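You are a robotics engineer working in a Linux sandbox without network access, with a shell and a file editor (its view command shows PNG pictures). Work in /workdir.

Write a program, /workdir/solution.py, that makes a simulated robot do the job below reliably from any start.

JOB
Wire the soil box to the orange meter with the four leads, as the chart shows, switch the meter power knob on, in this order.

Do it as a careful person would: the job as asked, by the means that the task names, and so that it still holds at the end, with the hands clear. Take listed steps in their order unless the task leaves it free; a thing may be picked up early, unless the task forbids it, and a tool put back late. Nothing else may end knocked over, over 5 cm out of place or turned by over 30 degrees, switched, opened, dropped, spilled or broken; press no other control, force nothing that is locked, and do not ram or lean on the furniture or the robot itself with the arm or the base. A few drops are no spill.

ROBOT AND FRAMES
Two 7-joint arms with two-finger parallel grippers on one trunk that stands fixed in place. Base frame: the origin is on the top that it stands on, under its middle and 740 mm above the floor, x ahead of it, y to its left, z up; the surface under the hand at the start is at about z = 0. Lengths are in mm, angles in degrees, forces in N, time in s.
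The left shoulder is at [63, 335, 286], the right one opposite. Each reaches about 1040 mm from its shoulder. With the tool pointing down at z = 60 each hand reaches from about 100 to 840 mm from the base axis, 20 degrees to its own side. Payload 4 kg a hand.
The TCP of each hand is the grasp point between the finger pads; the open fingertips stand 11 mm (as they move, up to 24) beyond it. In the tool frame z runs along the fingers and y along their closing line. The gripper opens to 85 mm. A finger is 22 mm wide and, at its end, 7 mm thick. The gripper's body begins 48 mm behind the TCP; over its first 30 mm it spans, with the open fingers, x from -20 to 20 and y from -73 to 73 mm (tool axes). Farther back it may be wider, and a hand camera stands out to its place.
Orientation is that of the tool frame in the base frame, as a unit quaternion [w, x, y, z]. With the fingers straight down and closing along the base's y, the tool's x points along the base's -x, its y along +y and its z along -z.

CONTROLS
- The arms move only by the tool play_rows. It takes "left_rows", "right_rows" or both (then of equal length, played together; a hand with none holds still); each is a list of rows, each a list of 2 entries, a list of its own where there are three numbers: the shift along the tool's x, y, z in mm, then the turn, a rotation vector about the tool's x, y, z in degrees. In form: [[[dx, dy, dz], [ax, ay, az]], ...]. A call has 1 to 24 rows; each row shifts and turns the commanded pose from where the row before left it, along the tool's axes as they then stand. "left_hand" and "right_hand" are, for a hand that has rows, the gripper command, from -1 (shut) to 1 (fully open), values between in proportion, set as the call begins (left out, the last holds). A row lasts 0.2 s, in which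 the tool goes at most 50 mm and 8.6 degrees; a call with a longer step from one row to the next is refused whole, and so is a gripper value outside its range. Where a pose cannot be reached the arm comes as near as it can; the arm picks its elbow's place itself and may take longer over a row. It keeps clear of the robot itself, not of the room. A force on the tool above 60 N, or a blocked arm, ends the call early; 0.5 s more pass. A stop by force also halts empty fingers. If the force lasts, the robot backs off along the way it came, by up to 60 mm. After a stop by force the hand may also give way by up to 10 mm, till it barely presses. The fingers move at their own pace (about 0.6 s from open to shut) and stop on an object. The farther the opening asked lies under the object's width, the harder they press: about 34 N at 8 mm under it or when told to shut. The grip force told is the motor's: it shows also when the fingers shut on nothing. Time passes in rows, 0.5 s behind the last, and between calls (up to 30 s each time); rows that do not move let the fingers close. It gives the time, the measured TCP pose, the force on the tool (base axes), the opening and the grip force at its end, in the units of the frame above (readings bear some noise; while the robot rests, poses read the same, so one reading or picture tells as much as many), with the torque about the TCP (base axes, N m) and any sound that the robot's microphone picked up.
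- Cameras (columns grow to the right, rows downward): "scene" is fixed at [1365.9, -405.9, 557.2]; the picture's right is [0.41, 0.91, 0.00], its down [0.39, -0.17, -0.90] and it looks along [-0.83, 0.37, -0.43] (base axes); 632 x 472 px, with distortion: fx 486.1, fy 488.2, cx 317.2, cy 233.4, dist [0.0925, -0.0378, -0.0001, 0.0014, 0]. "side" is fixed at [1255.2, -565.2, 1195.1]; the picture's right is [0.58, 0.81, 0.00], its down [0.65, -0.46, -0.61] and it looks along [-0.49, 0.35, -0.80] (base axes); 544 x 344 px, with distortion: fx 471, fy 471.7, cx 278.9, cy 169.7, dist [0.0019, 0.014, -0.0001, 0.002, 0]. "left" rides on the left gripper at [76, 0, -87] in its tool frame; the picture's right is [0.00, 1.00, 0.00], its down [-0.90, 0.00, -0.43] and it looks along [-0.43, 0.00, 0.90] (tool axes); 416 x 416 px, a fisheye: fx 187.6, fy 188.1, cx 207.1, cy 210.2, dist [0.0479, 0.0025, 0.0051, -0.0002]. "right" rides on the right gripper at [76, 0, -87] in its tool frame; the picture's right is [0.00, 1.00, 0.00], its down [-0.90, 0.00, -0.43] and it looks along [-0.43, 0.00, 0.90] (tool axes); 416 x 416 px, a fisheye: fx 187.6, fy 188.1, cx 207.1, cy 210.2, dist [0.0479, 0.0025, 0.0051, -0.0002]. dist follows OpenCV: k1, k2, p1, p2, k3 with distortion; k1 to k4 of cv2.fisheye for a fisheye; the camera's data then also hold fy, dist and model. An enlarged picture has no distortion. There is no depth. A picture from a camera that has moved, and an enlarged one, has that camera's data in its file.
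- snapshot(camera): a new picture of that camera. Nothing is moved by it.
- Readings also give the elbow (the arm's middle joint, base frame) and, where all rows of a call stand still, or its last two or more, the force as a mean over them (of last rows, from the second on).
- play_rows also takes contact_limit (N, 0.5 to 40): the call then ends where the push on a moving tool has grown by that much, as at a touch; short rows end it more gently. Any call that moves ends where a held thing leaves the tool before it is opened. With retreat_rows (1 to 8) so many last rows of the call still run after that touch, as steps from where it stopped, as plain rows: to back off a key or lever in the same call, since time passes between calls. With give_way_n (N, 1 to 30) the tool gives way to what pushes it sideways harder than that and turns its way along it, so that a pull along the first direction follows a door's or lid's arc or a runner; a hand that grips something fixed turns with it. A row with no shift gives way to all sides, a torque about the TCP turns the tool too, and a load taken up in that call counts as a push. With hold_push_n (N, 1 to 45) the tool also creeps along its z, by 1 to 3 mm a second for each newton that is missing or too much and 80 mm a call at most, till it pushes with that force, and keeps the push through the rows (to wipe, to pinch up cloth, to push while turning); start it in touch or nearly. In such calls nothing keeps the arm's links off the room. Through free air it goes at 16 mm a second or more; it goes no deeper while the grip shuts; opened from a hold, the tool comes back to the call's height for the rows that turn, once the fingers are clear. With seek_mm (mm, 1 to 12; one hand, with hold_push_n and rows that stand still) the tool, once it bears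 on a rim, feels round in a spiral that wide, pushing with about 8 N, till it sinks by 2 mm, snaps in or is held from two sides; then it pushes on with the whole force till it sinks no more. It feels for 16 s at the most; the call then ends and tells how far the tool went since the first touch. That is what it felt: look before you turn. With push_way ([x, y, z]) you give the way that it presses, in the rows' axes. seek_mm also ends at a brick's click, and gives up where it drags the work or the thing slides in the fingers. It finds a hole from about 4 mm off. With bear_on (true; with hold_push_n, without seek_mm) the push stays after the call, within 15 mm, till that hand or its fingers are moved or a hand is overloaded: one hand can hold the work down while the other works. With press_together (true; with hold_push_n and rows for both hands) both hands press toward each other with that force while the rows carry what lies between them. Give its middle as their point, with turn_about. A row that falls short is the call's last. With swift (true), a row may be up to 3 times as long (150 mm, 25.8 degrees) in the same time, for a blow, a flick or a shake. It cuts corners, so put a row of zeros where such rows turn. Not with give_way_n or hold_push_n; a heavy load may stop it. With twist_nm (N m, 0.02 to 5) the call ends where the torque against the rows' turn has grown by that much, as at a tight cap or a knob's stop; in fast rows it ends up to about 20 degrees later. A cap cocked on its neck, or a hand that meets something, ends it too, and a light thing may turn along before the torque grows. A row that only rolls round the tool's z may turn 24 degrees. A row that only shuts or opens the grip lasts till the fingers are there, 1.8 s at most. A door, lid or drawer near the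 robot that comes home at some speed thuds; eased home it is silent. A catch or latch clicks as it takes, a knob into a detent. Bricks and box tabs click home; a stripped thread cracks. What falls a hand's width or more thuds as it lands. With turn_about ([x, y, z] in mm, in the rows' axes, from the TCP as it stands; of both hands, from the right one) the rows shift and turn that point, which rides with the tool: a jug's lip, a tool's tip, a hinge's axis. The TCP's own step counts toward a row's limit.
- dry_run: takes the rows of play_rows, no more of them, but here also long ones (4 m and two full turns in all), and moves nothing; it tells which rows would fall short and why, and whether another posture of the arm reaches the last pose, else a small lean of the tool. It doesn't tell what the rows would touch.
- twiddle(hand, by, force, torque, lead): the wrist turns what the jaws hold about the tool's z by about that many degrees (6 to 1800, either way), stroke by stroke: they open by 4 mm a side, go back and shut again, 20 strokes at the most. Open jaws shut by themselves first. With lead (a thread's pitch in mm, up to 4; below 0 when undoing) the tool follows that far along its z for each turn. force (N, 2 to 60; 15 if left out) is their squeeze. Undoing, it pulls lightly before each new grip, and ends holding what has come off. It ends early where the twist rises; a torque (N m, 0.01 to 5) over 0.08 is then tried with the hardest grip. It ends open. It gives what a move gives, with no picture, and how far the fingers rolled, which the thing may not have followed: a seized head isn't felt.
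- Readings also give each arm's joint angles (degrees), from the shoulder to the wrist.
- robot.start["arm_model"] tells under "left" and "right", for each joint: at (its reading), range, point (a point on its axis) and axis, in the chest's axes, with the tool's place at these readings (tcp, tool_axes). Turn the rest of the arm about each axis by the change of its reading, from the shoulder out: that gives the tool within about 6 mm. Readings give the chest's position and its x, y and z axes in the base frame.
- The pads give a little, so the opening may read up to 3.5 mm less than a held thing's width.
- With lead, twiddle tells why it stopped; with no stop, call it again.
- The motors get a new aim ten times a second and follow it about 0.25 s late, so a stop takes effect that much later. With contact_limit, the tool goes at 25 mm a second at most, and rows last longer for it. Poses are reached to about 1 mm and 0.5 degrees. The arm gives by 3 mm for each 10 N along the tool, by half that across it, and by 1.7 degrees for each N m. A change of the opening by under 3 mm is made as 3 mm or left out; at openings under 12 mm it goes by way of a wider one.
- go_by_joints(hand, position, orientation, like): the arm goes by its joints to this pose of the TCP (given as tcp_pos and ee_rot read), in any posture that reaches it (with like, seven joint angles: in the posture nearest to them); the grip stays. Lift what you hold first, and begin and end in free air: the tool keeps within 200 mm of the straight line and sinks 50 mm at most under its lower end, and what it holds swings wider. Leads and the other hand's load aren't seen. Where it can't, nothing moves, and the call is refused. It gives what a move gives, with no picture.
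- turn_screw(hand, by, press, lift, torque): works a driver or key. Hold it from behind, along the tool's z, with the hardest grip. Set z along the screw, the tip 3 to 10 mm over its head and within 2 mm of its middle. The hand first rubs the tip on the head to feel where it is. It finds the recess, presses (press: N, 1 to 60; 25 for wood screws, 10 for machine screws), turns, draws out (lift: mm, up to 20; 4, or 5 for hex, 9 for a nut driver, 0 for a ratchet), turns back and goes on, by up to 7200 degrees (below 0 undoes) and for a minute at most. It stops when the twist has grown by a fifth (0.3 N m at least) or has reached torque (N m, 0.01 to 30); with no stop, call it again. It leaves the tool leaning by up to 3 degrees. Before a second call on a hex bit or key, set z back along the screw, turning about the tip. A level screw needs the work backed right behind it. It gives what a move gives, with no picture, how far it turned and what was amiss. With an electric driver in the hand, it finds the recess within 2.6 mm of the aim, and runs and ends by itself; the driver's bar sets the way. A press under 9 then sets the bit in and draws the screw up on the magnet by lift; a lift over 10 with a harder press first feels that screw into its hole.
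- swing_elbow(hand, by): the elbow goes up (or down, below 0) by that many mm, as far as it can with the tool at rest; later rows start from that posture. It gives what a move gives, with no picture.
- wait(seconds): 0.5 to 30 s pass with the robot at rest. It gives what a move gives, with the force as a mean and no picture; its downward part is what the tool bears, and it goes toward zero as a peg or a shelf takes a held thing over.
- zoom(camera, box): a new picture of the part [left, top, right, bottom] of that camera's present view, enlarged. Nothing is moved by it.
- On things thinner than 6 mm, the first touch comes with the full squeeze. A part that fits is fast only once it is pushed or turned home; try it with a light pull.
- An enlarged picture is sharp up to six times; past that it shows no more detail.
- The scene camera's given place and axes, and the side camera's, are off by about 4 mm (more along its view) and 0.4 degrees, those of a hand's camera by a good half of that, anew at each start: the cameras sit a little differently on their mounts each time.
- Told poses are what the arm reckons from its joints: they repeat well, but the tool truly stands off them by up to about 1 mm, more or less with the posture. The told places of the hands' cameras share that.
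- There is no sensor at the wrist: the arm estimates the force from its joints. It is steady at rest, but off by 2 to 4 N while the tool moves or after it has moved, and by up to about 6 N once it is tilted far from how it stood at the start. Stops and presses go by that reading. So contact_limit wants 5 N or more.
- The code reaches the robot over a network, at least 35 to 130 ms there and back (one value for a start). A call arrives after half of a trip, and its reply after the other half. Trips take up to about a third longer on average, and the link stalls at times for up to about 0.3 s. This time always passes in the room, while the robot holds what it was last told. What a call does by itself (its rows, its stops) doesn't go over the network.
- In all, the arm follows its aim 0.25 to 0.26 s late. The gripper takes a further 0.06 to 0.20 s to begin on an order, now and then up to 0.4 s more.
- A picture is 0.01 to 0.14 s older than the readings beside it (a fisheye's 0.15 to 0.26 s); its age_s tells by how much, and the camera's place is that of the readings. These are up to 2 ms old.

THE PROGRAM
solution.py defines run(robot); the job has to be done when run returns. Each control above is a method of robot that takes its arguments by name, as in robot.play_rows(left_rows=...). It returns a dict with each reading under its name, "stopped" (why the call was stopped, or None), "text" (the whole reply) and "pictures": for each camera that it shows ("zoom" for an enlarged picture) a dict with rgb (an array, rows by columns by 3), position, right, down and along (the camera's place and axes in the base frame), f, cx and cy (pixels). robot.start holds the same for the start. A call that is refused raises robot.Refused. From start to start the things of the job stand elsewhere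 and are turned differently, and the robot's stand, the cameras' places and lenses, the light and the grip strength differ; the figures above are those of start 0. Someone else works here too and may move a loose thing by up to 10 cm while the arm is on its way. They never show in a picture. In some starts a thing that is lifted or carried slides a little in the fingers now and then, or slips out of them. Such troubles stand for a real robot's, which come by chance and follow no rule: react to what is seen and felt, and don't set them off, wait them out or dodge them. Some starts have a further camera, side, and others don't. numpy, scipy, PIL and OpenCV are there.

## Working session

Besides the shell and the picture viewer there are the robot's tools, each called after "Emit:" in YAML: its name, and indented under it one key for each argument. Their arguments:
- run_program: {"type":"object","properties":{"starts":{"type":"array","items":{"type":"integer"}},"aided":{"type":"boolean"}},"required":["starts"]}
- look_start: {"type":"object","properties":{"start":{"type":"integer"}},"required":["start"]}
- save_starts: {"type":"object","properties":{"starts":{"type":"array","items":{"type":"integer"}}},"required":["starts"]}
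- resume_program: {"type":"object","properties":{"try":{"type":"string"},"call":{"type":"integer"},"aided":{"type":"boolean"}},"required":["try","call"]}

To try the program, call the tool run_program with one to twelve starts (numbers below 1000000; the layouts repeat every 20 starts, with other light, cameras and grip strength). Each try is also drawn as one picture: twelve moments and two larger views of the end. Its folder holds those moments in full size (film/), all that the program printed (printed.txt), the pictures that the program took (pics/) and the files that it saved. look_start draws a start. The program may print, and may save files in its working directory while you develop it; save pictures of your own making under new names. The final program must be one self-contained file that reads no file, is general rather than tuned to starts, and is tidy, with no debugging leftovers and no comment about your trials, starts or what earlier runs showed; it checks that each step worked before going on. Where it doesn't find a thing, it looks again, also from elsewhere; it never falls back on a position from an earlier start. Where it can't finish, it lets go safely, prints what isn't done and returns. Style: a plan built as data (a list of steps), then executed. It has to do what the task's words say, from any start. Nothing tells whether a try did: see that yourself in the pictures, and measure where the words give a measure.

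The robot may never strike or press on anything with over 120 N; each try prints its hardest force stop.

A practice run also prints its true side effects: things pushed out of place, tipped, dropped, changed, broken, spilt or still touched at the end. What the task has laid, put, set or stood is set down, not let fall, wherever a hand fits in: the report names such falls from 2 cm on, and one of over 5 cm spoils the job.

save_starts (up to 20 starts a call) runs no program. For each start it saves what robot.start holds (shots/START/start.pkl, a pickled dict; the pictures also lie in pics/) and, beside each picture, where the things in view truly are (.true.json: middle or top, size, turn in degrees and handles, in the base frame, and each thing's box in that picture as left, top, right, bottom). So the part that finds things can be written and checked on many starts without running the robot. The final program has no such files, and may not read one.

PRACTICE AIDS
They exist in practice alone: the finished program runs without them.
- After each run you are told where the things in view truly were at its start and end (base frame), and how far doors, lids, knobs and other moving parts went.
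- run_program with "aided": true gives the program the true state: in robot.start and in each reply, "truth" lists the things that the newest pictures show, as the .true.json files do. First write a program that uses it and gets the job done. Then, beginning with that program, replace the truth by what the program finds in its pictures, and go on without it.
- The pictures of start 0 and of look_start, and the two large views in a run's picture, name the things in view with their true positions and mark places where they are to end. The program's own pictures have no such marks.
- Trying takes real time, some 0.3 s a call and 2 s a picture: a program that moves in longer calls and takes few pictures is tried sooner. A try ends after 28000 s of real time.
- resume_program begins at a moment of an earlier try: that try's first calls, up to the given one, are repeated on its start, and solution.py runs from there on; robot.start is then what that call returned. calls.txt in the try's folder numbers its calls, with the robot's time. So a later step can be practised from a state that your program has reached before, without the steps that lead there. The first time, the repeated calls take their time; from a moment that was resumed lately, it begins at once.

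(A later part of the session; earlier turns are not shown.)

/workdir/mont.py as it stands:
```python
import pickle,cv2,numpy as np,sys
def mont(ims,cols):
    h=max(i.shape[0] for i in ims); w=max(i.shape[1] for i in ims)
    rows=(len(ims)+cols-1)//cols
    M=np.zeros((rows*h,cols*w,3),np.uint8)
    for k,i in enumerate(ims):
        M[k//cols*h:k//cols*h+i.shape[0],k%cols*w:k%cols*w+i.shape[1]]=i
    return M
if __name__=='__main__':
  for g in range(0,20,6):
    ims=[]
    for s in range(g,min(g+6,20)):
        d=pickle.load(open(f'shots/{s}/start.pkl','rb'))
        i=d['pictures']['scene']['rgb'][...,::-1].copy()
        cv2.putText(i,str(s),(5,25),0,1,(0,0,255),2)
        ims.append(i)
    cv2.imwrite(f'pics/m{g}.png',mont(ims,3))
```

View /workdir/pics/m0.png

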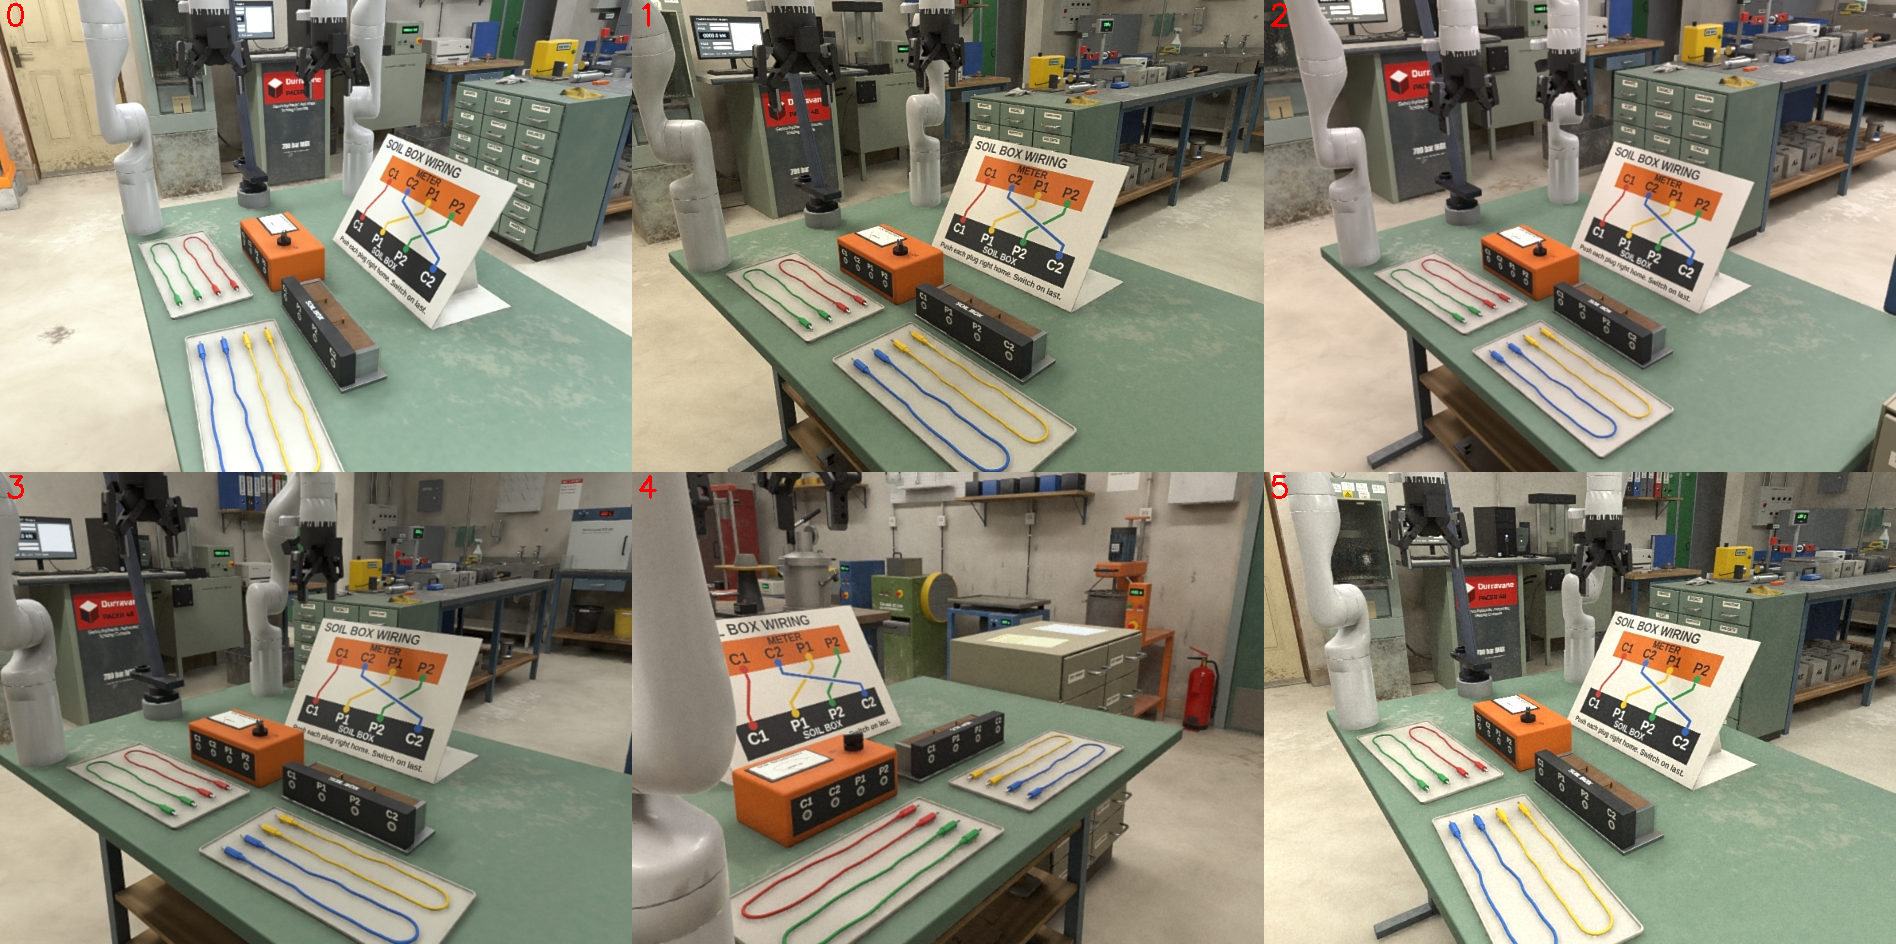

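View /workdir/pics/m6.png

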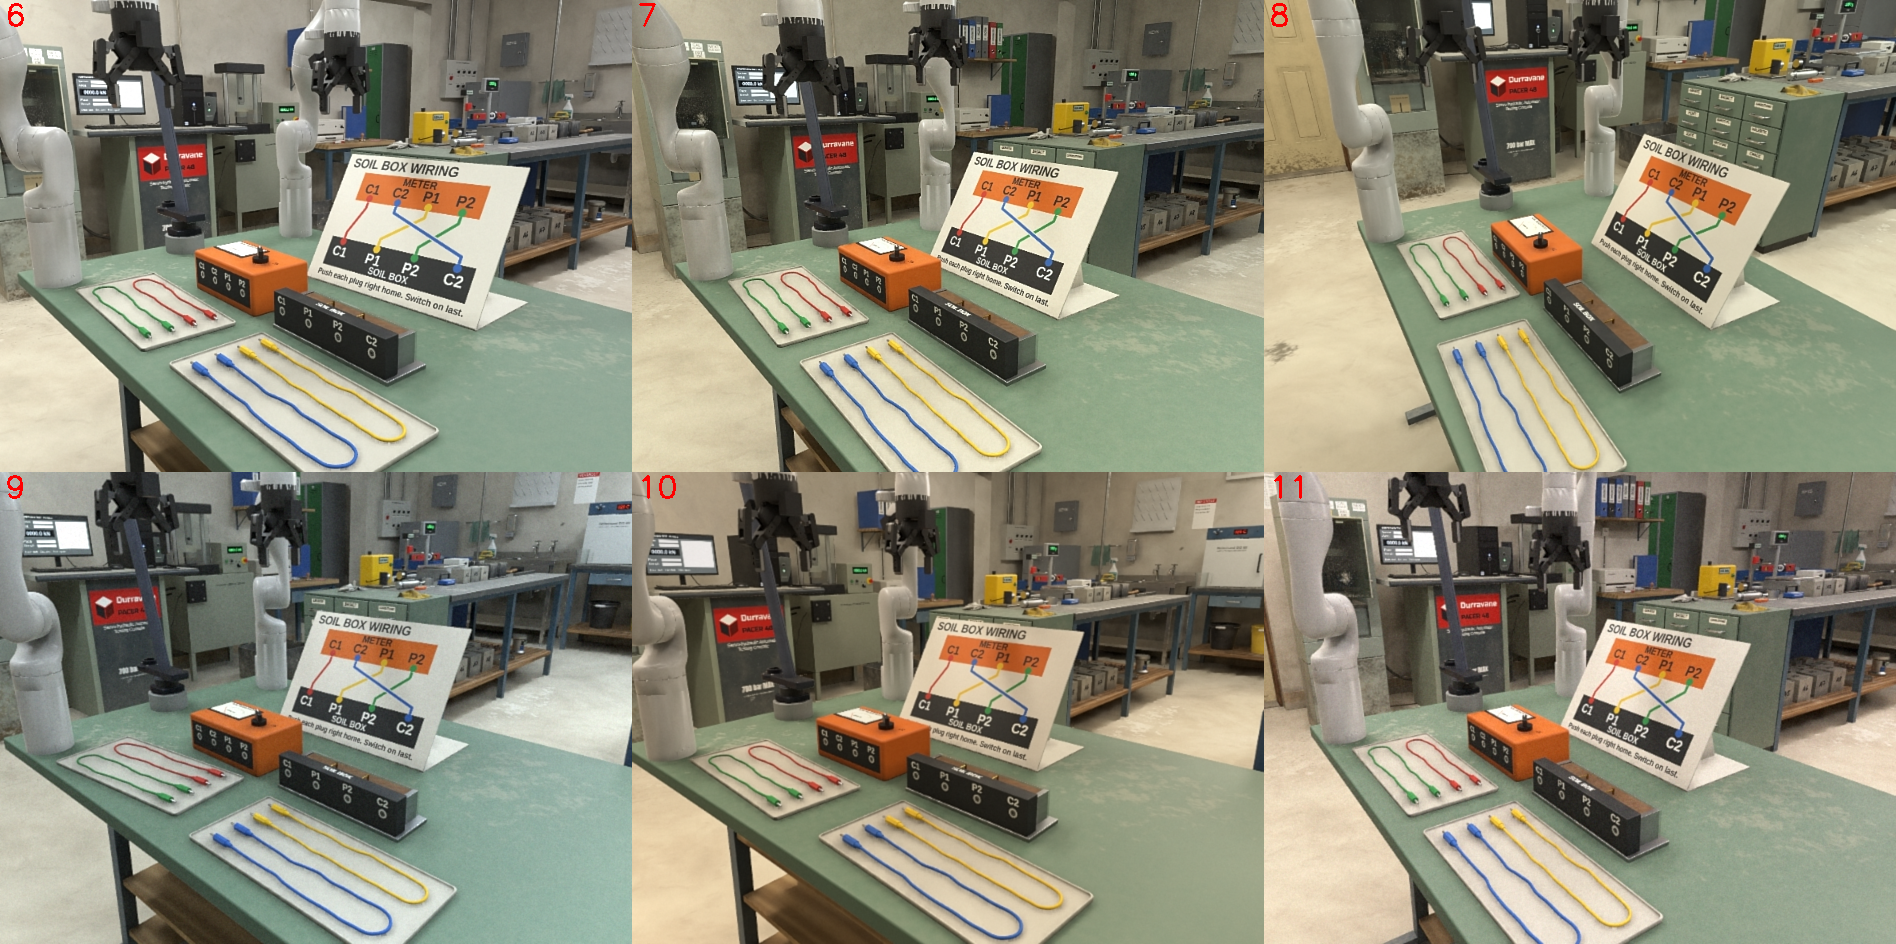

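View /workdir/pics/m12.png

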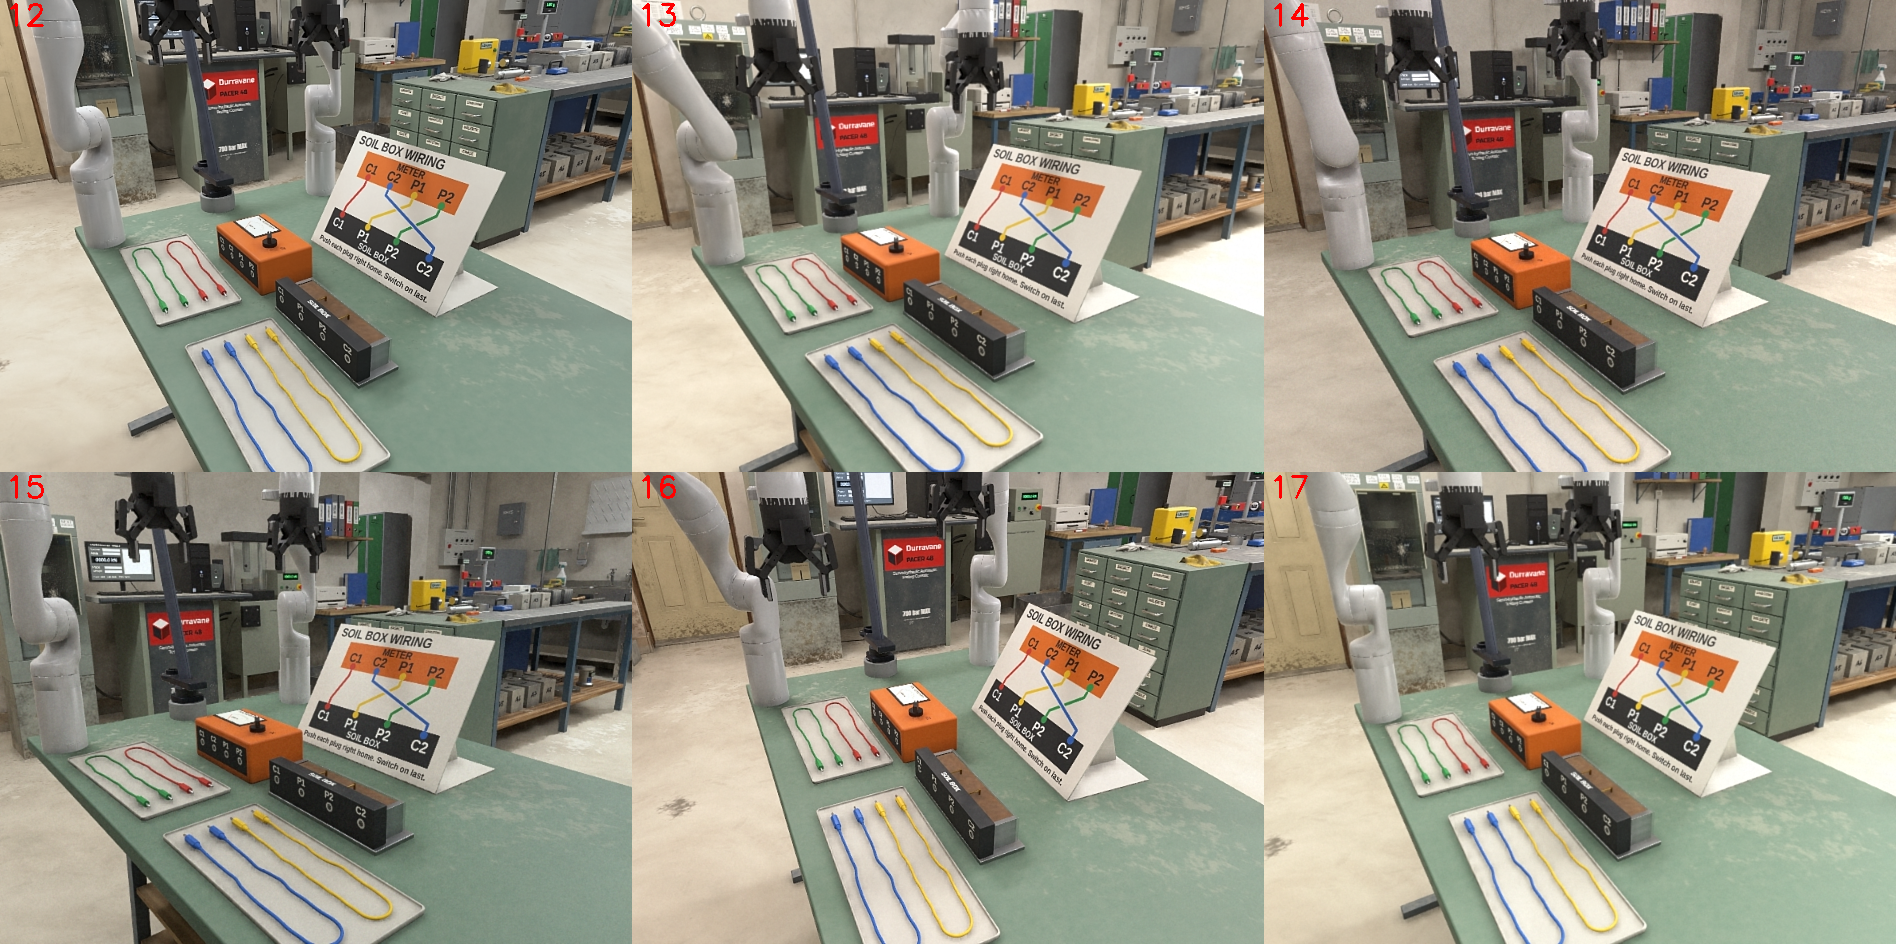

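View /workdir/pics/m18.png

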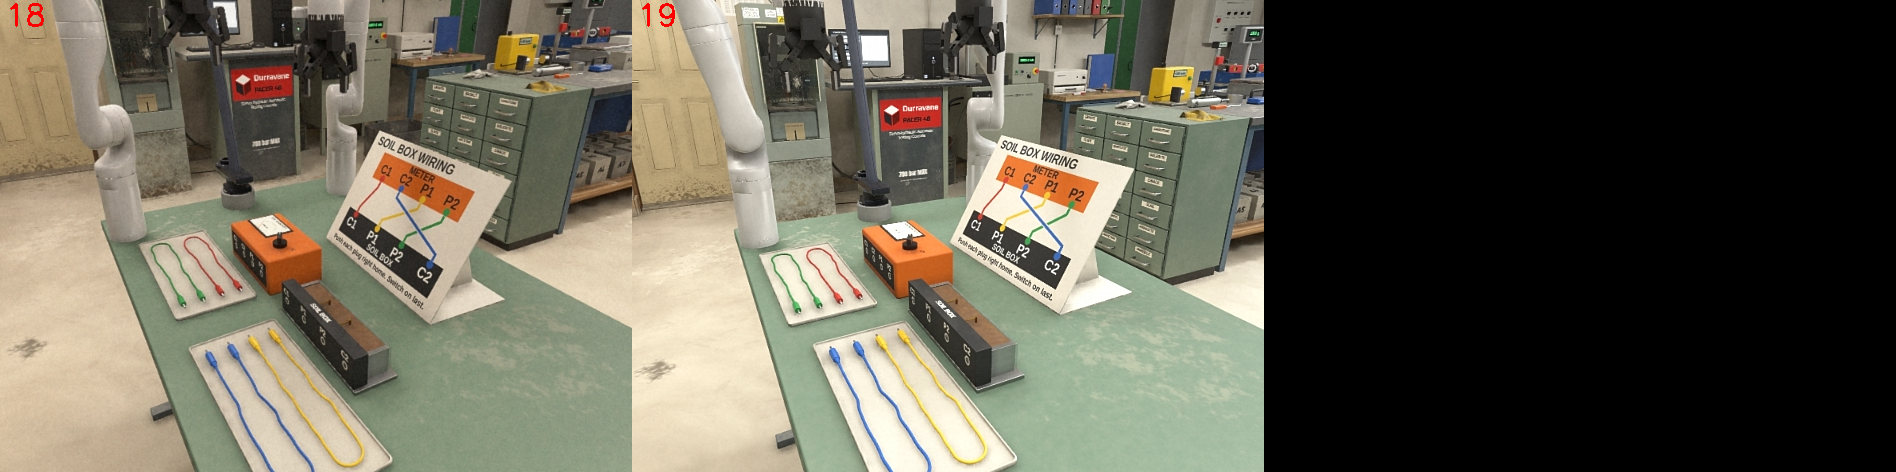

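```bash
cd /workdir; cat > lib0.py <<'E'
import numpy as np, cv2, time
from scipy.spatial.transform import Rotation as Rot
def quat2R(q): return Rot.from_quat([q[1],q[2],q[3],q[0]]).as_matrix()
def R2quat(R):
    q=Rot.from_matrix(R).as_quat(); return [float(q[3]),float(q[0]),float(q[1]),float(q[2])]
def toolR(yaw,pitch=0):
    return Rot.from_euler('z',yaw,degrees=True).as_matrix()@Rot.from_euler('y',-pitch,degrees=True).as_matrix()@np.diag([-1.,1,-1])
class Bot:
    def __init__(s,robot): s.r=robot; s.last=robot.start; s.n=0
    def pose(s,h='right'): return np.array(s.last[h+'_tcp_pos'],float),quat2R(s.last[h+'_ee_rot'])
    def call(s,name,**k):
        t=time.time(); s.last=getattr(s.r,name)(**k)
        print(name,{a:b for a,b in k.items() if 'rows' not in a},'->',list(s.last.get('pictures',{})),round(time.time()-t,2)); return s.last
    def move(s,p,R,h='right',step=40,**k):
        p0,R0=s.pose(h); p=np.array(p,float)
        rv=Rot.from_matrix(R0.T@R).as_rotvec()
        n=int(max(1,np.ceil(np.linalg.norm(p-p0)/step),np.ceil(np.degrees(np.linalg.norm(rv))/8)))
        rows=[];Rc=R0
        for i in range(n):
            rows.append([(Rc.T@(p-p0)/n).tolist(),np.degrees(rv/n).tolist()]); Rc=Rc@Rot.from_rotvec(rv/n).as_matrix()
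        for i in range(0,n,24): s.call('play_rows',**{h+'_rows':rows[i:i+24]},**k)
        q,Q=s.pose(h)
        print('   want',p,'got',q,'rot err',np.degrees(Rot.from_matrix(R.T@Q).as_rotvec()).round(2),'j',s.last[h+'_joint angles'],'F',s.last[h+'_ft_force'],s.last['stopped'])
        return s.last
    def save(s,name,pic):
        import pickle; pickle.dump((pic,{k:v for k,v in s.last.items() if k!='pictures'}),open(name+'.pkl','wb')); cv2.imwrite(name+'.png',pic['rgb'][...,::-1])
    def snap(s,cam,name): s.call('snapshot',camera=cam); p=s.last['pictures'][cam]; s.save(name,p); return p
    def zoom(s,cam,box,name): s.call('zoom',camera=cam,box=box); p=s.last['pictures']['zoom']; s.save(name,p); return p
E
cat lib0.py > solution.py; cat >> solution.py <<'E'
def run(robot):
    b=Bot(robot)
    p=b.zoom('scene',[220,190,400,400],'z_scene'); print(b.last['text']); print({k:(v if k!='rgb' else v.shape) for k,v in p.items()})
    b.move([470,-215,120],toolR(0)); print(b.last['text'])
    b.snap('right','s_red'); print(b.last['text'])
    p=b.zoom('right',[150,130,270,250],'z_red'); print(b.last['text']); print({k:(v if k!='rgb' else v.shape) for k,v in p.items()})
    b.move([470,-195,50],toolR(0))
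    b.snap('right','s_red2')
    b.zoom('right',[140,170,280,310],'z_red2')
    b.move([440,-230,200],toolR(0))
    print(robot.dry_run(right_rows=[[[0,0,0],[0,0,-90]]])['text'])
    b.call('go_by_joints',hand='right',position=[410,-230,200],orientation=R2quat(toolR(90))); print(b.last['text'])
    b.move([410,-220,100],toolR(90,20))
    b.snap('right','s_meter')
    b.zoom('right',[110,110,310,310],'z_meter')
    b.move([700,-240,100],toolR(90,20))
    b.snap('right','s_box')
    b.zoom('right',[80,80,340,340],'z_box')
    b.move([470,-90,200],toolR(90))
    b.snap('right','s_knob')
    b.zoom('right',[130,130,290,290],'z_knob')
    b.move([660,-240,200],toolR(135))
    b.move([660,-240,120],toolR(180))
    b.snap('right','s_yellow')
E
```

```text
(no output)
```

Emit:
run_program:
  starts: [0]
  aided: true

```text
start 0: the program crashed; ended at 0 s after 1 calls; force stops 0; side effects: none; picture: runs/002_start0/film.png
truly, at the start (base frame, mm): red lead middle [310.0, -225.0, 6.0]; red plug middle [473.0, -235.0, 10.0], turned -86.0 degrees; red plug middle [471.0, -195.0, 10.0], turned -87.0 degrees; yellow lead middle [826.0, -221.0, 6.0]; yellow plug middle [662.0, -226.0, 10.0], turned 85.0 degrees; yellow plug middle [666.0, -186.0, 10.0], turned 85.0 degrees; green lead middle [314.0, -305.0, 6.0]; green plug middle [478.0, -315.0, 10.0], turned -86.0 degrees; green plug middle [476.0, -275.0, 10.0], turned -87.0 degrees; blue lead middle [819.0, -300.0, 6.0]; blue plug middle [655.0, -306.0, 10.0], turned 85.0 degrees; blue plug middle [658.0, -266.0, 10.0], turned 85.0 degrees; meter power knob middle [470.0, -78.0, 97.0], turned to 0.0 degrees (shut 0.0, open 120.0); resistivity meter middle [410.0, -65.0, 44.0], turned 0.0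 degrees; wiring chart middle [559.0, 196.0, 133.0], turned 0.0 degrees; left lead tray middle [342.0, -263.0, 4.0], turned 3.0 degrees
truly, at the end (base frame, mm): red lead middle [310.0, -225.0, 6.0]; red plug middle [473.0, -235.0, 10.0], turned -86.0 degrees; red plug middle [471.0, -195.0, 10.0], turned -87.0 degrees; yellow lead middle [826.0, -221.0, 6.0]; yellow plug middle [662.0, -226.0, 10.0], turned 85.0 degrees; yellow plug middle [666.0, -186.0, 10.0], turned 85.0 degrees; green lead middle [314.0, -305.0, 6.0]; green plug middle [478.0, -315.0, 10.0], turned -86.0 degrees; green plug middle [476.0, -275.0, 10.0], turned -87.0 degrees; blue lead middle [819.0, -300.0, 6.0]; blue plug middle [655.0, -306.0, 10.0], turned 85.0 degrees; blue plug middle [658.0, -266.0, 10.0], turned 85.0 degrees; meter power knob middle [470.0, -78.0, 97.0], turned to 0.0 degrees (shut 0.0, open 120.0); resistivity meter middle [410.0, -65.0, 44.0], turned 0.0 degrees; wiring chart middle [559.0, 196.0, 133.0], turned 0.0 degrees; left lead tray middle [342.0, -263.0, 4.0], turned 3.0 degrees
truly, parts that move: meter power knob turns from 0 (shut) to 120 (open) degrees: 0 at the start, 0 to 0 on the way, 0 at the end
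zoom {'camera': 'scene', 'box': [220, 190, 400, 400]} -> ['zoom'] 0.58
2.28 times; it has an f, cx and cy of its own
{'position': array([1365.9, -405.9,  557.2]), 'right': array([0.4073, 0.9133, 0.    ]), 'down': array([ 0.3888, -0.1734, -0.9049]), 'along': array([-0.8264,  0.3685, -0.4257]), 'f': 1106.7, 'cx': 332.3, 'cy': 98.3, 'age_s': 0.077, 'rgb': (472, 632, 3)}
Traceback (most recent call last):
  File "solution.py", line 32, in run
    b.move([470,-215,120],toolR(0)); print(b.last['text'])
    ~~~~~~^^^^^^^^^^^^^^^^^^^^^^^^^
  File "solution.py", line 15, in move
    p0,R0=s.pose(h); p=np.array(p,float)
          ~~~~~~^^^
  File "solution.py", line 10, in pose
    def pose(s,h='right'): return np.array(s.last[h+'_tcp_pos'],float),quat2R(s.last[h+'_ee_rot'])
                                           ~~~~~~^^^^^^^^^^^^^^
KeyError: 'right_tcp_pos'
```

```bash
cd /workdir; python3 - <<'E'
s=open('lib0.py').read()
s=s.replace("t=time.time(); s.last=getattr(s.r,name)(**k)","t=time.time(); s.last={**s.last,**getattr(s.r,name)(**k)}")
t=open('solution.py').read()
open('lib0.py','w').write(s)
open('solution.py','w').write(s+t[t.index('def run'):])
E
```

```text
(no output)
```

Emit:
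run_program:
  starts: [0]
  aided: true

```text
start 0: the program ran to its end; ended at 27 s after 22 calls; force stops 0; side effects: none; picture: runs/003_start0/film.png
truly, at the start (base frame, mm): red lead middle [310.0, -225.0, 6.0]; red plug middle [473.0, -235.0, 10.0], turned -86.0 degrees; red plug middle [471.0, -195.0, 10.0], turned -87.0 degrees; yellow lead middle [826.0, -221.0, 6.0]; yellow plug middle [662.0, -226.0, 10.0], turned 85.0 degrees; yellow plug middle [666.0, -186.0, 10.0], turned 85.0 degrees; green lead middle [314.0, -305.0, 6.0]; green plug middle [478.0, -315.0, 10.0], turned -86.0 degrees; green plug middle [476.0, -275.0, 10.0], turned -87.0 degrees; blue lead middle [819.0, -300.0, 6.0]; blue plug middle [655.0, -306.0, 10.0], turned 85.0 degrees; blue plug middle [658.0, -266.0, 10.0], turned 85.0 degrees; meter power knob middle [470.0, -78.0, 97.0], turned to 0.0 degrees (shut 0.0, open 120.0); resistivity meter middle [410.0, -65.0, 44.0], turned 0.0 degrees; wiring chart middle [559.0, 196.0, 133.0], turned 0.0 degrees; left lead tray middle [342.0, -263.0, 4.0], turned 3.0 degrees
truly, at the end (base frame, mm): red lead middle [310.0, -225.0, 6.0]; red plug middle [473.0, -235.0, 10.0], turned -86.0 degrees; red plug middle [471.0, -195.0, 10.0], turned -87.0 degrees; yellow lead middle [826.0, -221.0, 6.0]; yellow plug middle [662.0, -226.0, 10.0], turned 85.0 degrees; yellow plug middle [666.0, -186.0, 10.0], turned 85.0 degrees; green lead middle [314.0, -305.0, 6.0]; green plug middle [478.0, -315.0, 10.0], turned -86.0 degrees; green plug middle [476.0, -275.0, 10.0], turned -87.0 degrees; blue lead middle [819.0, -300.0, 6.0]; blue plug middle [655.0, -306.0, 10.0], turned 85.0 degrees; blue plug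 middle [658.0, -266.0, 10.0], turned 85.0 degrees; meter power knob middle [470.0, -78.0, 97.0], turned to 0.0 degrees (shut 0.0, open 120.0); right lead tray middle [793.0, -258.0, 4.0], turned -5.0 degrees; soil box middle [710.0, -86.0, 35.0], turned 0.0 degrees; resistivity meter middle [410.0, -65.0, 44.0], turned 0.0 degrees
truly, parts that move: meter power knob turns from 0 (shut) to 120 (open) degrees: 0 at the start, 0 to 0 on the way, 0 at the end
m'] 0.45
play_rows {} -> [] 0.97
   want [ 440. -230.  200.] got [ 439.7 -229.   199.1] rot err [ 0.   -0.23  0.11] j [8.9, 18.6, -7.6, 105.8, 3.0, 55.6, 162.1] F [0.6, 0.8, -0.7] None
right hand would fall short: row 1 (row 1: joint 6, 7 at its end (1 is at the shoulder); short by 1.0 mm and 6.0 degrees; another posture of the arm reaches the last pose)
go_by_joints {'hand': 'right', 'position': [410, -230, 200], 'orientation': [0.0, -0.7071067811865475, 0.7071067811865477, 0.0]} -> [] 6.95
clock: 16.0
left_tcp_pos: [368.1, 77.0, 378.7]
left_ee_rot: [0.0, 0.0, 1.0, 0.0]
left_ft_force: [0.0, -0.3, -0.2]
left_wrist_torque: [0.03, -0.01, 0.05]
left_width: 85.2
left_gripper_force: 0.1
left_joint angles: [27.8, 12.4, -14.9, 79.7, 3.1, 88.4, 137.6]
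left_elbow: [140.9, 293.9, 697.0]
right_tcp_pos: [409.8, -230.2, 199.7]
right_ee_rot: [-0.002, 0.708, -0.706, 0.002]
right_ft_force: [0.4, 1.1, 0.2]
right_wrist_torque: [-0.15, -0.12, -0.14]
right_width: 85.2
right_gripper_force: 0.1
right_joint angles: [-113.8, -57.2, -75.4, 109.5, -54.6, 90.9, -42.0]
right_elbow: [195.0, 1.2, 508.9]
chest position: [-0.1, 0.1, 285.9]
chest axes: [[1.0, 0.0, 0.0], [0.0, 1.0, 0.0], [0.0, 0.0, 1.0]]
play_rows {} -> [] 0.89
   want [ 410. -220.  100.] got [ 409.9 -219.4  100.5] rot err [-0.34 -0.12  0.39] j [-132.7, -57.6, -95.9, 120.7, -71.0, 88.3, -22.1] F [0.4, -1.6, -1.7] None
snapshot {'camera': 'right'} -> ['right'] 0.53
zoom {'camera': 'right', 'box': [110, 110, 310, 310]} -> ['zoom'] 0.39
play_rows {} -> [] 1.29
   want [ 700. -240.  100.] got [ 699.9 -240.1   99.7] rot err [-0.17 -0.03 -0.05] j [-160.5, -71.2, -108.3, 55.3, -81.2, 97.2, -58.7] F [-0.4, -0.6, -1.0] None
snapshot {'camera': 'right'} -> ['right'] 0.51
zoom {'camera': 'right', 'box': [80, 80, 340, 340]} -> ['zoom'] 0.4
play_rows {} -> [] 1.62
   want [470. -90. 200.] got [470.1 -89.8 199.1] rot err [ 0.49  0.16 -0.  ] j [-109.7, -60.1, -85.5, 88.9, -60.1, 93.9, -69.1] F [1.5, -0.3, -0.7] None
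snapshot {'camera': 'right'} -> ['right'] 0.69
zoom {'camera': 'right', 'box': [130, 130, 290, 290]} -> ['zoom'] 0.35
play_rows {} -> [] 1.61
   want [ 660. -240.  200.] got [ 660.1 -238.5  199.8] rot err [-0.26 -0.02  0.13] j [-148.2, -61.6, -102.7, 55.7, -59.5, 96.4, -22.7] F [0.8, -0.4, -1.8] None
play_rows {} -> [] 1.02
   want [ 660. -240.  120.] got [ 659.3 -239.6  119.8] rot err [ 0.11 -0.34 -0.11] j [-147.4, -64.7, -109.9, 63.3, -58.5, 85.6, 25.0] F [0.9, 0.7, -1.0] None
snapshot {'camera': 'right'} -> ['right'] 0.54
```

```bash
cd /workdir; ls runs/003_start0 runs/003_start0/*/; head -c 5000 runs/003_start0/printed.txt; cat runs/003_start0/calls.txt | cut -c1-150
```

```text
runs/003_start0:
calls.txt
film
film.png
pics
printed.txt
s_box.pkl
s_box.png
s_knob.pkl
s_knob.png
s_meter.pkl
s_meter.png
s_red.pkl
s_red.png
s_red2.pkl
s_red2.png
s_yellow.pkl
s_yellow.png
solution.py
z_box.pkl
z_box.png
z_knob.pkl
z_knob.png
z_meter.pkl
z_meter.png
z_red.pkl
z_red.png
z_red2.pkl
z_red2.png
z_scene.pkl
z_scene.png

runs/003_start0/film/:
00_0s.png
01_0s.png
02_5s.png
03_5s.png
04_5s.png
05_16s.png
06_16s.png
07_23s.png
08_23s.png
09_23s.png
10_27s.png
11_27s.png

runs/003_start0/pics/:
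000_left.json
000_left.png
000_right.json
000_right.png
000_scene.json
000_scene.png
000_side.json
000_side.png
001_zoom.json
001_zoom.png
003_right.json
003_right.png
004_zoom.json
004_zoom.png
006_right.json
006_right.png
007_zoom.json
007_zoom.png
014_right.json
014_right.png
015_zoom.json
015_zoom.png
017_right.json
017_right.png
018_zoom.json
018_zoom.png
021_right.json
021_right.png
022_zoom.json
022_zoom.png
025_right.json
025_right.png
zoom {'camera': 'scene', 'box': [220, 190, 400, 400]} -> ['zoom'] 0.6
2.28 times; it has an f, cx and cy of its own
{'position': array([1365.9, -405.9,  557.2]), 'right': array([0.4073, 0.9133, 0.    ]), 'down': array([ 0.3888, -0.1734, -0.9049]), 'along': array([-0.8264,  0.3685, -0.4257]), 'f': 1106.7, 'cx': 332.3, 'cy': 98.3, 'age_s': 0.077, 'rgb': (472, 632, 3)}
play_rows {} -> [] 1.44
   want [ 470. -215.  120.] got [ 470.2 -214.7  119.4] rot err [0.11 0.23 0.  ] j [11.5, 29.6, -5.7, 105.9, 4.0, 44.9, 160.6] F [0.4, 0.4, -1.3] None
clock: 2.4
left_tcp_pos: [368.1, 77.0, 378.8]
left_ee_rot: [0.0, -0.001, 1.0, 0.0]
left_ft_force: [-0.1, -0.2, -0.3]
left_wrist_torque: [0.03, -0.03, 0.01]
left_width: 85.2
left_gripper_force: 0.0
left_joint angles: [27.8, 12.4, -14.8, 79.7, 3.1, 88.4, 137.6]
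left_elbow: [140.9, 293.9, 697.0]
right_tcp_pos: [470.2, -214.7, 119.4]
right_ee_rot: [-0.002, 0.0, 1.0, -0.001]
right_ft_force: [0.4, 0.4, -1.3]
right_wrist_torque: [-0.03, -0.03, -0.08]
right_width: 85.2
right_gripper_force: 0.0
right_joint angles: [11.5, 29.6, -5.7, 105.9, 4.0, 44.9, 160.6]
right_elbow: [264.0, -293.9, 651.9]
right joints allow a turn about the tool's z of: [360.0, -70.0]
chest position: [-0.1, 0.1, 285.9]
chest axes: [[1.0, 0.0, 0.0], [0.0, 1.0, 0.0], [0.0, 0.0, 1.0]]
snapshot {'camera': 'right'} -> ['right'] 0.53
taken
zoom {'camera': 'right', 'box': [150, 130, 270, 250]} -> ['zoom'] 0.37
3.18 times; it has an f, cx and cy of its own
{'position': array([ 393.8, -214.9,  206.1]), 'right': array([ 0.0011,  1.    , -0.0019]), 'down': array([ 9.032e-01, -2.000e-04,  4.293e-01]), 'along': array([ 0.4293, -0.0022, -0.9032]), 'f': 597.4, 'cx': 197.1, 'cy': 280.7, 'age_s': 0.179, 'rgb': (416, 416, 3)}
play_rows {} -> [] 0.74
   want [ 470. -195.   50.] got [ 470.2 -195.7   52.5] rot err [-0.46 -0.23  0.  ] j [13.6, 37.3, -5.8, 108.6, 5.6, 34.0, 157.0] F [-0.7, -2.0, 4.5] None
snapshot {'camera': 'right'} -> ['right'] 0.53
zoom {'camera': 'right', 'box': [140, 170, 280, 310]} -> ['zoom'] 0.45
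play_rows {} -> [] 0.97
   want [ 440. -230.  200.] got [ 439.7 -229.   199.1] rot err [ 0.   -0.23  0.11] j [8.9, 18.6, -7.6, 105.8, 3.0, 55.6, 162.1] F [0.6, 0.8, -0.7] None
right hand would fall short: row 1 (row 1: joint 6, 7 at its end (1 is at the shoulder); short by 1.0 mm and 6.0 degrees; another posture of the arm reaches the last pose)
go_by_joints {'hand': 'right', 'position': [410, -230, 200], 'orientation': [0.0, -0.7071067811865475, 0.7071067811865477, 0.0]} -> [] 6.95
clock: 16.0
left_tcp_pos: [368.1, 77.0, 378.7]
left_ee_rot: [0.0, 0.0, 1.0, 0.0]
left_ft_force: [0.0, -0.3, -0.2]
left_wrist_torque: [0.03, -0.01, 0.05]
left_width: 85.2
left_gripper_force: 0.1
left_joint angles: [27.8, 12.4, -14.9, 79.7, 3.1, 88.4, 137.6]
left_elbow: [140.9, 293.9, 697.0]
right_tcp_pos: [409.8, -230.2, 199.7]
right_ee_rot: [-0.002, 0.708, -0.706, 0.002]
right_ft_force: [0.4, 1.1, 0.2]
right_wrist_torque: [-0.15, -0.12, -0.14]
right_width: 85.2
right_gripper_force: 0.1
right_joint angles: [-113.8, -57.2, -75.4, 109.5, -54.6, 90.9, -42.0]
right_elbow: [195.0, 1.2, 508.9]
chest position: [-0.1, 0.1, 285.9]
chest axes: [[1.0, 0.0, 0.0], [0.0, 1.0, 0.0], [0.0, 0.0, 1.0]]
play_rows {} -> [] 0.89
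   want [ 410. -220.  100.] got [ 409.9 -219.4  100.5] rot err [-0.34 -0.12  0.39] j [-132.7, -57.6, -95.9, 120.7, -71.0, 88.3, -22.1] F [0.4, -1.6, -1.7] None
snapshot {'camera': 'right'} -> ['right'] 0.53
zoom {'camera': 'right', 'box': [110, 110, 310, 310]} -> ['zoom'] 0.39
play_rows {} -> [] 1.29
   want [ 700. -240.  100.] got [ 699.9 -240.1   99.7] rot err [-0.17 -0.03 -0.05] j [-160.5, -71.2, -108.3, 55.3, -81.2, 97.2, -58.7] F [-0.4, -0.6, -1.0] None
snapshot {'camera': 'right'} -> ['right'] 0.51
zoom {'camera': 'right', 'box': [80, 80, 340, 340]} -> ['zoom'] 0.4
play_rows {} -> [] 1.62
   want [470. -90. 200.] got [470.1 -89.8 199.1] rot err [ 0.49  0.16 -0.  ] j [-109.7, -60.1, -85.5, 88.9, -60.1, 93.9, -69.1] F [1.5, -0.3, -0.7] None
snapshot {'camera': 'right'} -> ['right'] 0.69
zoom {'camera': 'right', 'box': [130, 130, 290, 290]} -> ['zoom'] 0.35
play_rows {} -> [] 1.61
   want [ 660. -240.  200.] got [ 660.1 -238.5  199.8] rot err [-0.26 -0.02  0.13] j [-148.2, -61.6, -102.7, 55.7, -59.5, 96.4, -22.7] F [0.8, -0.4, -1.8] None
play_rows {} -> [] 1.02
   want [ 660. -240.  120.] got [ 659.3 -239.6  119.8] rot err [ 0.11 -0.34 -0.11] j [-147.4, -64.7, -109.9, 63.3, -58.5, 85.6, 25.0] F [0.9, 0.7, -1.0] None
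snapshot {'camera': 'right'} -> ['right'] 0.54
1 0.1 s zoom
2 2.4 s play_rows
3 2.5 s snapshot
4 2.5 s zoom
5 3.5 s play_rows
6 3.5 s snapshot
7 3.6 s zoom
8 5.0 s play_rows
9 5.0 s dry_run
10 16.0 s go_by_joints
11 17.2 s play_rows
12 17.2 s snapshot
13 17.3 s zoom
14 19.6 s play_rows
15 19.6 s snapshot
16 19.7 s zoom
17 22.6 s play_rows
18 22.6 s snapshot
19 22.7 s zoom
20 25.4 s play_rows
21 27.2 s play_rows
22 27.2 s snapshot
```

View /workdir/runs/003_start0/film.png

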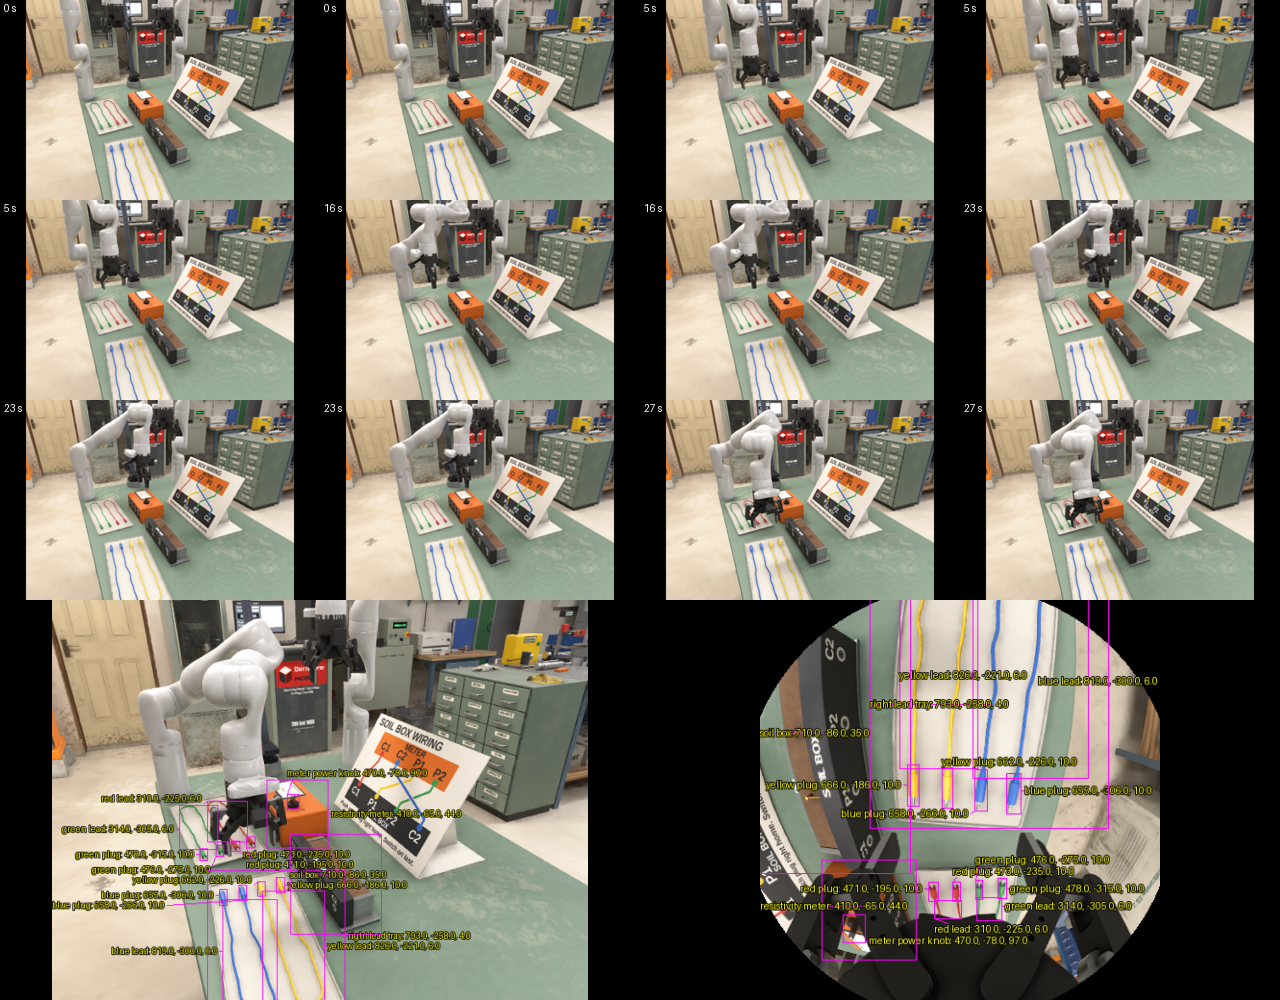

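```bash
cd /workdir; cat > mm.py <<'E'
import sys,cv2
from mont import mont
out=sys.argv[1];cols=int(sys.argv[2]);sc=float(sys.argv[3])
ims=[]
for f in sys.argv[4:]:
    i=cv2.resize(cv2.imread(f),None,fx=sc,fy=sc,interpolation=cv2.INTER_CUBIC)
    cv2.putText(i,f.split('/')[-1][:-4],(3,14),0,.5,(255,0,255),1); ims.append(i)
cv2.imwrite(out,mont(ims,cols))
E
R=runs/003_start0; python3 mm.py pics/a.png 3 1.4 $R/s_red.png $R/z_red.png $R/s_red2.png $R/z_red2.png $R/s_meter.png $R/z_meter.png;  python3 mm.py pics/b.png 3 1.4 $R/s_box.png $R/z_box.png $R/s_knob.png $R/z_knob.png $R/s_yellow.png
```

```text
(no output)
```

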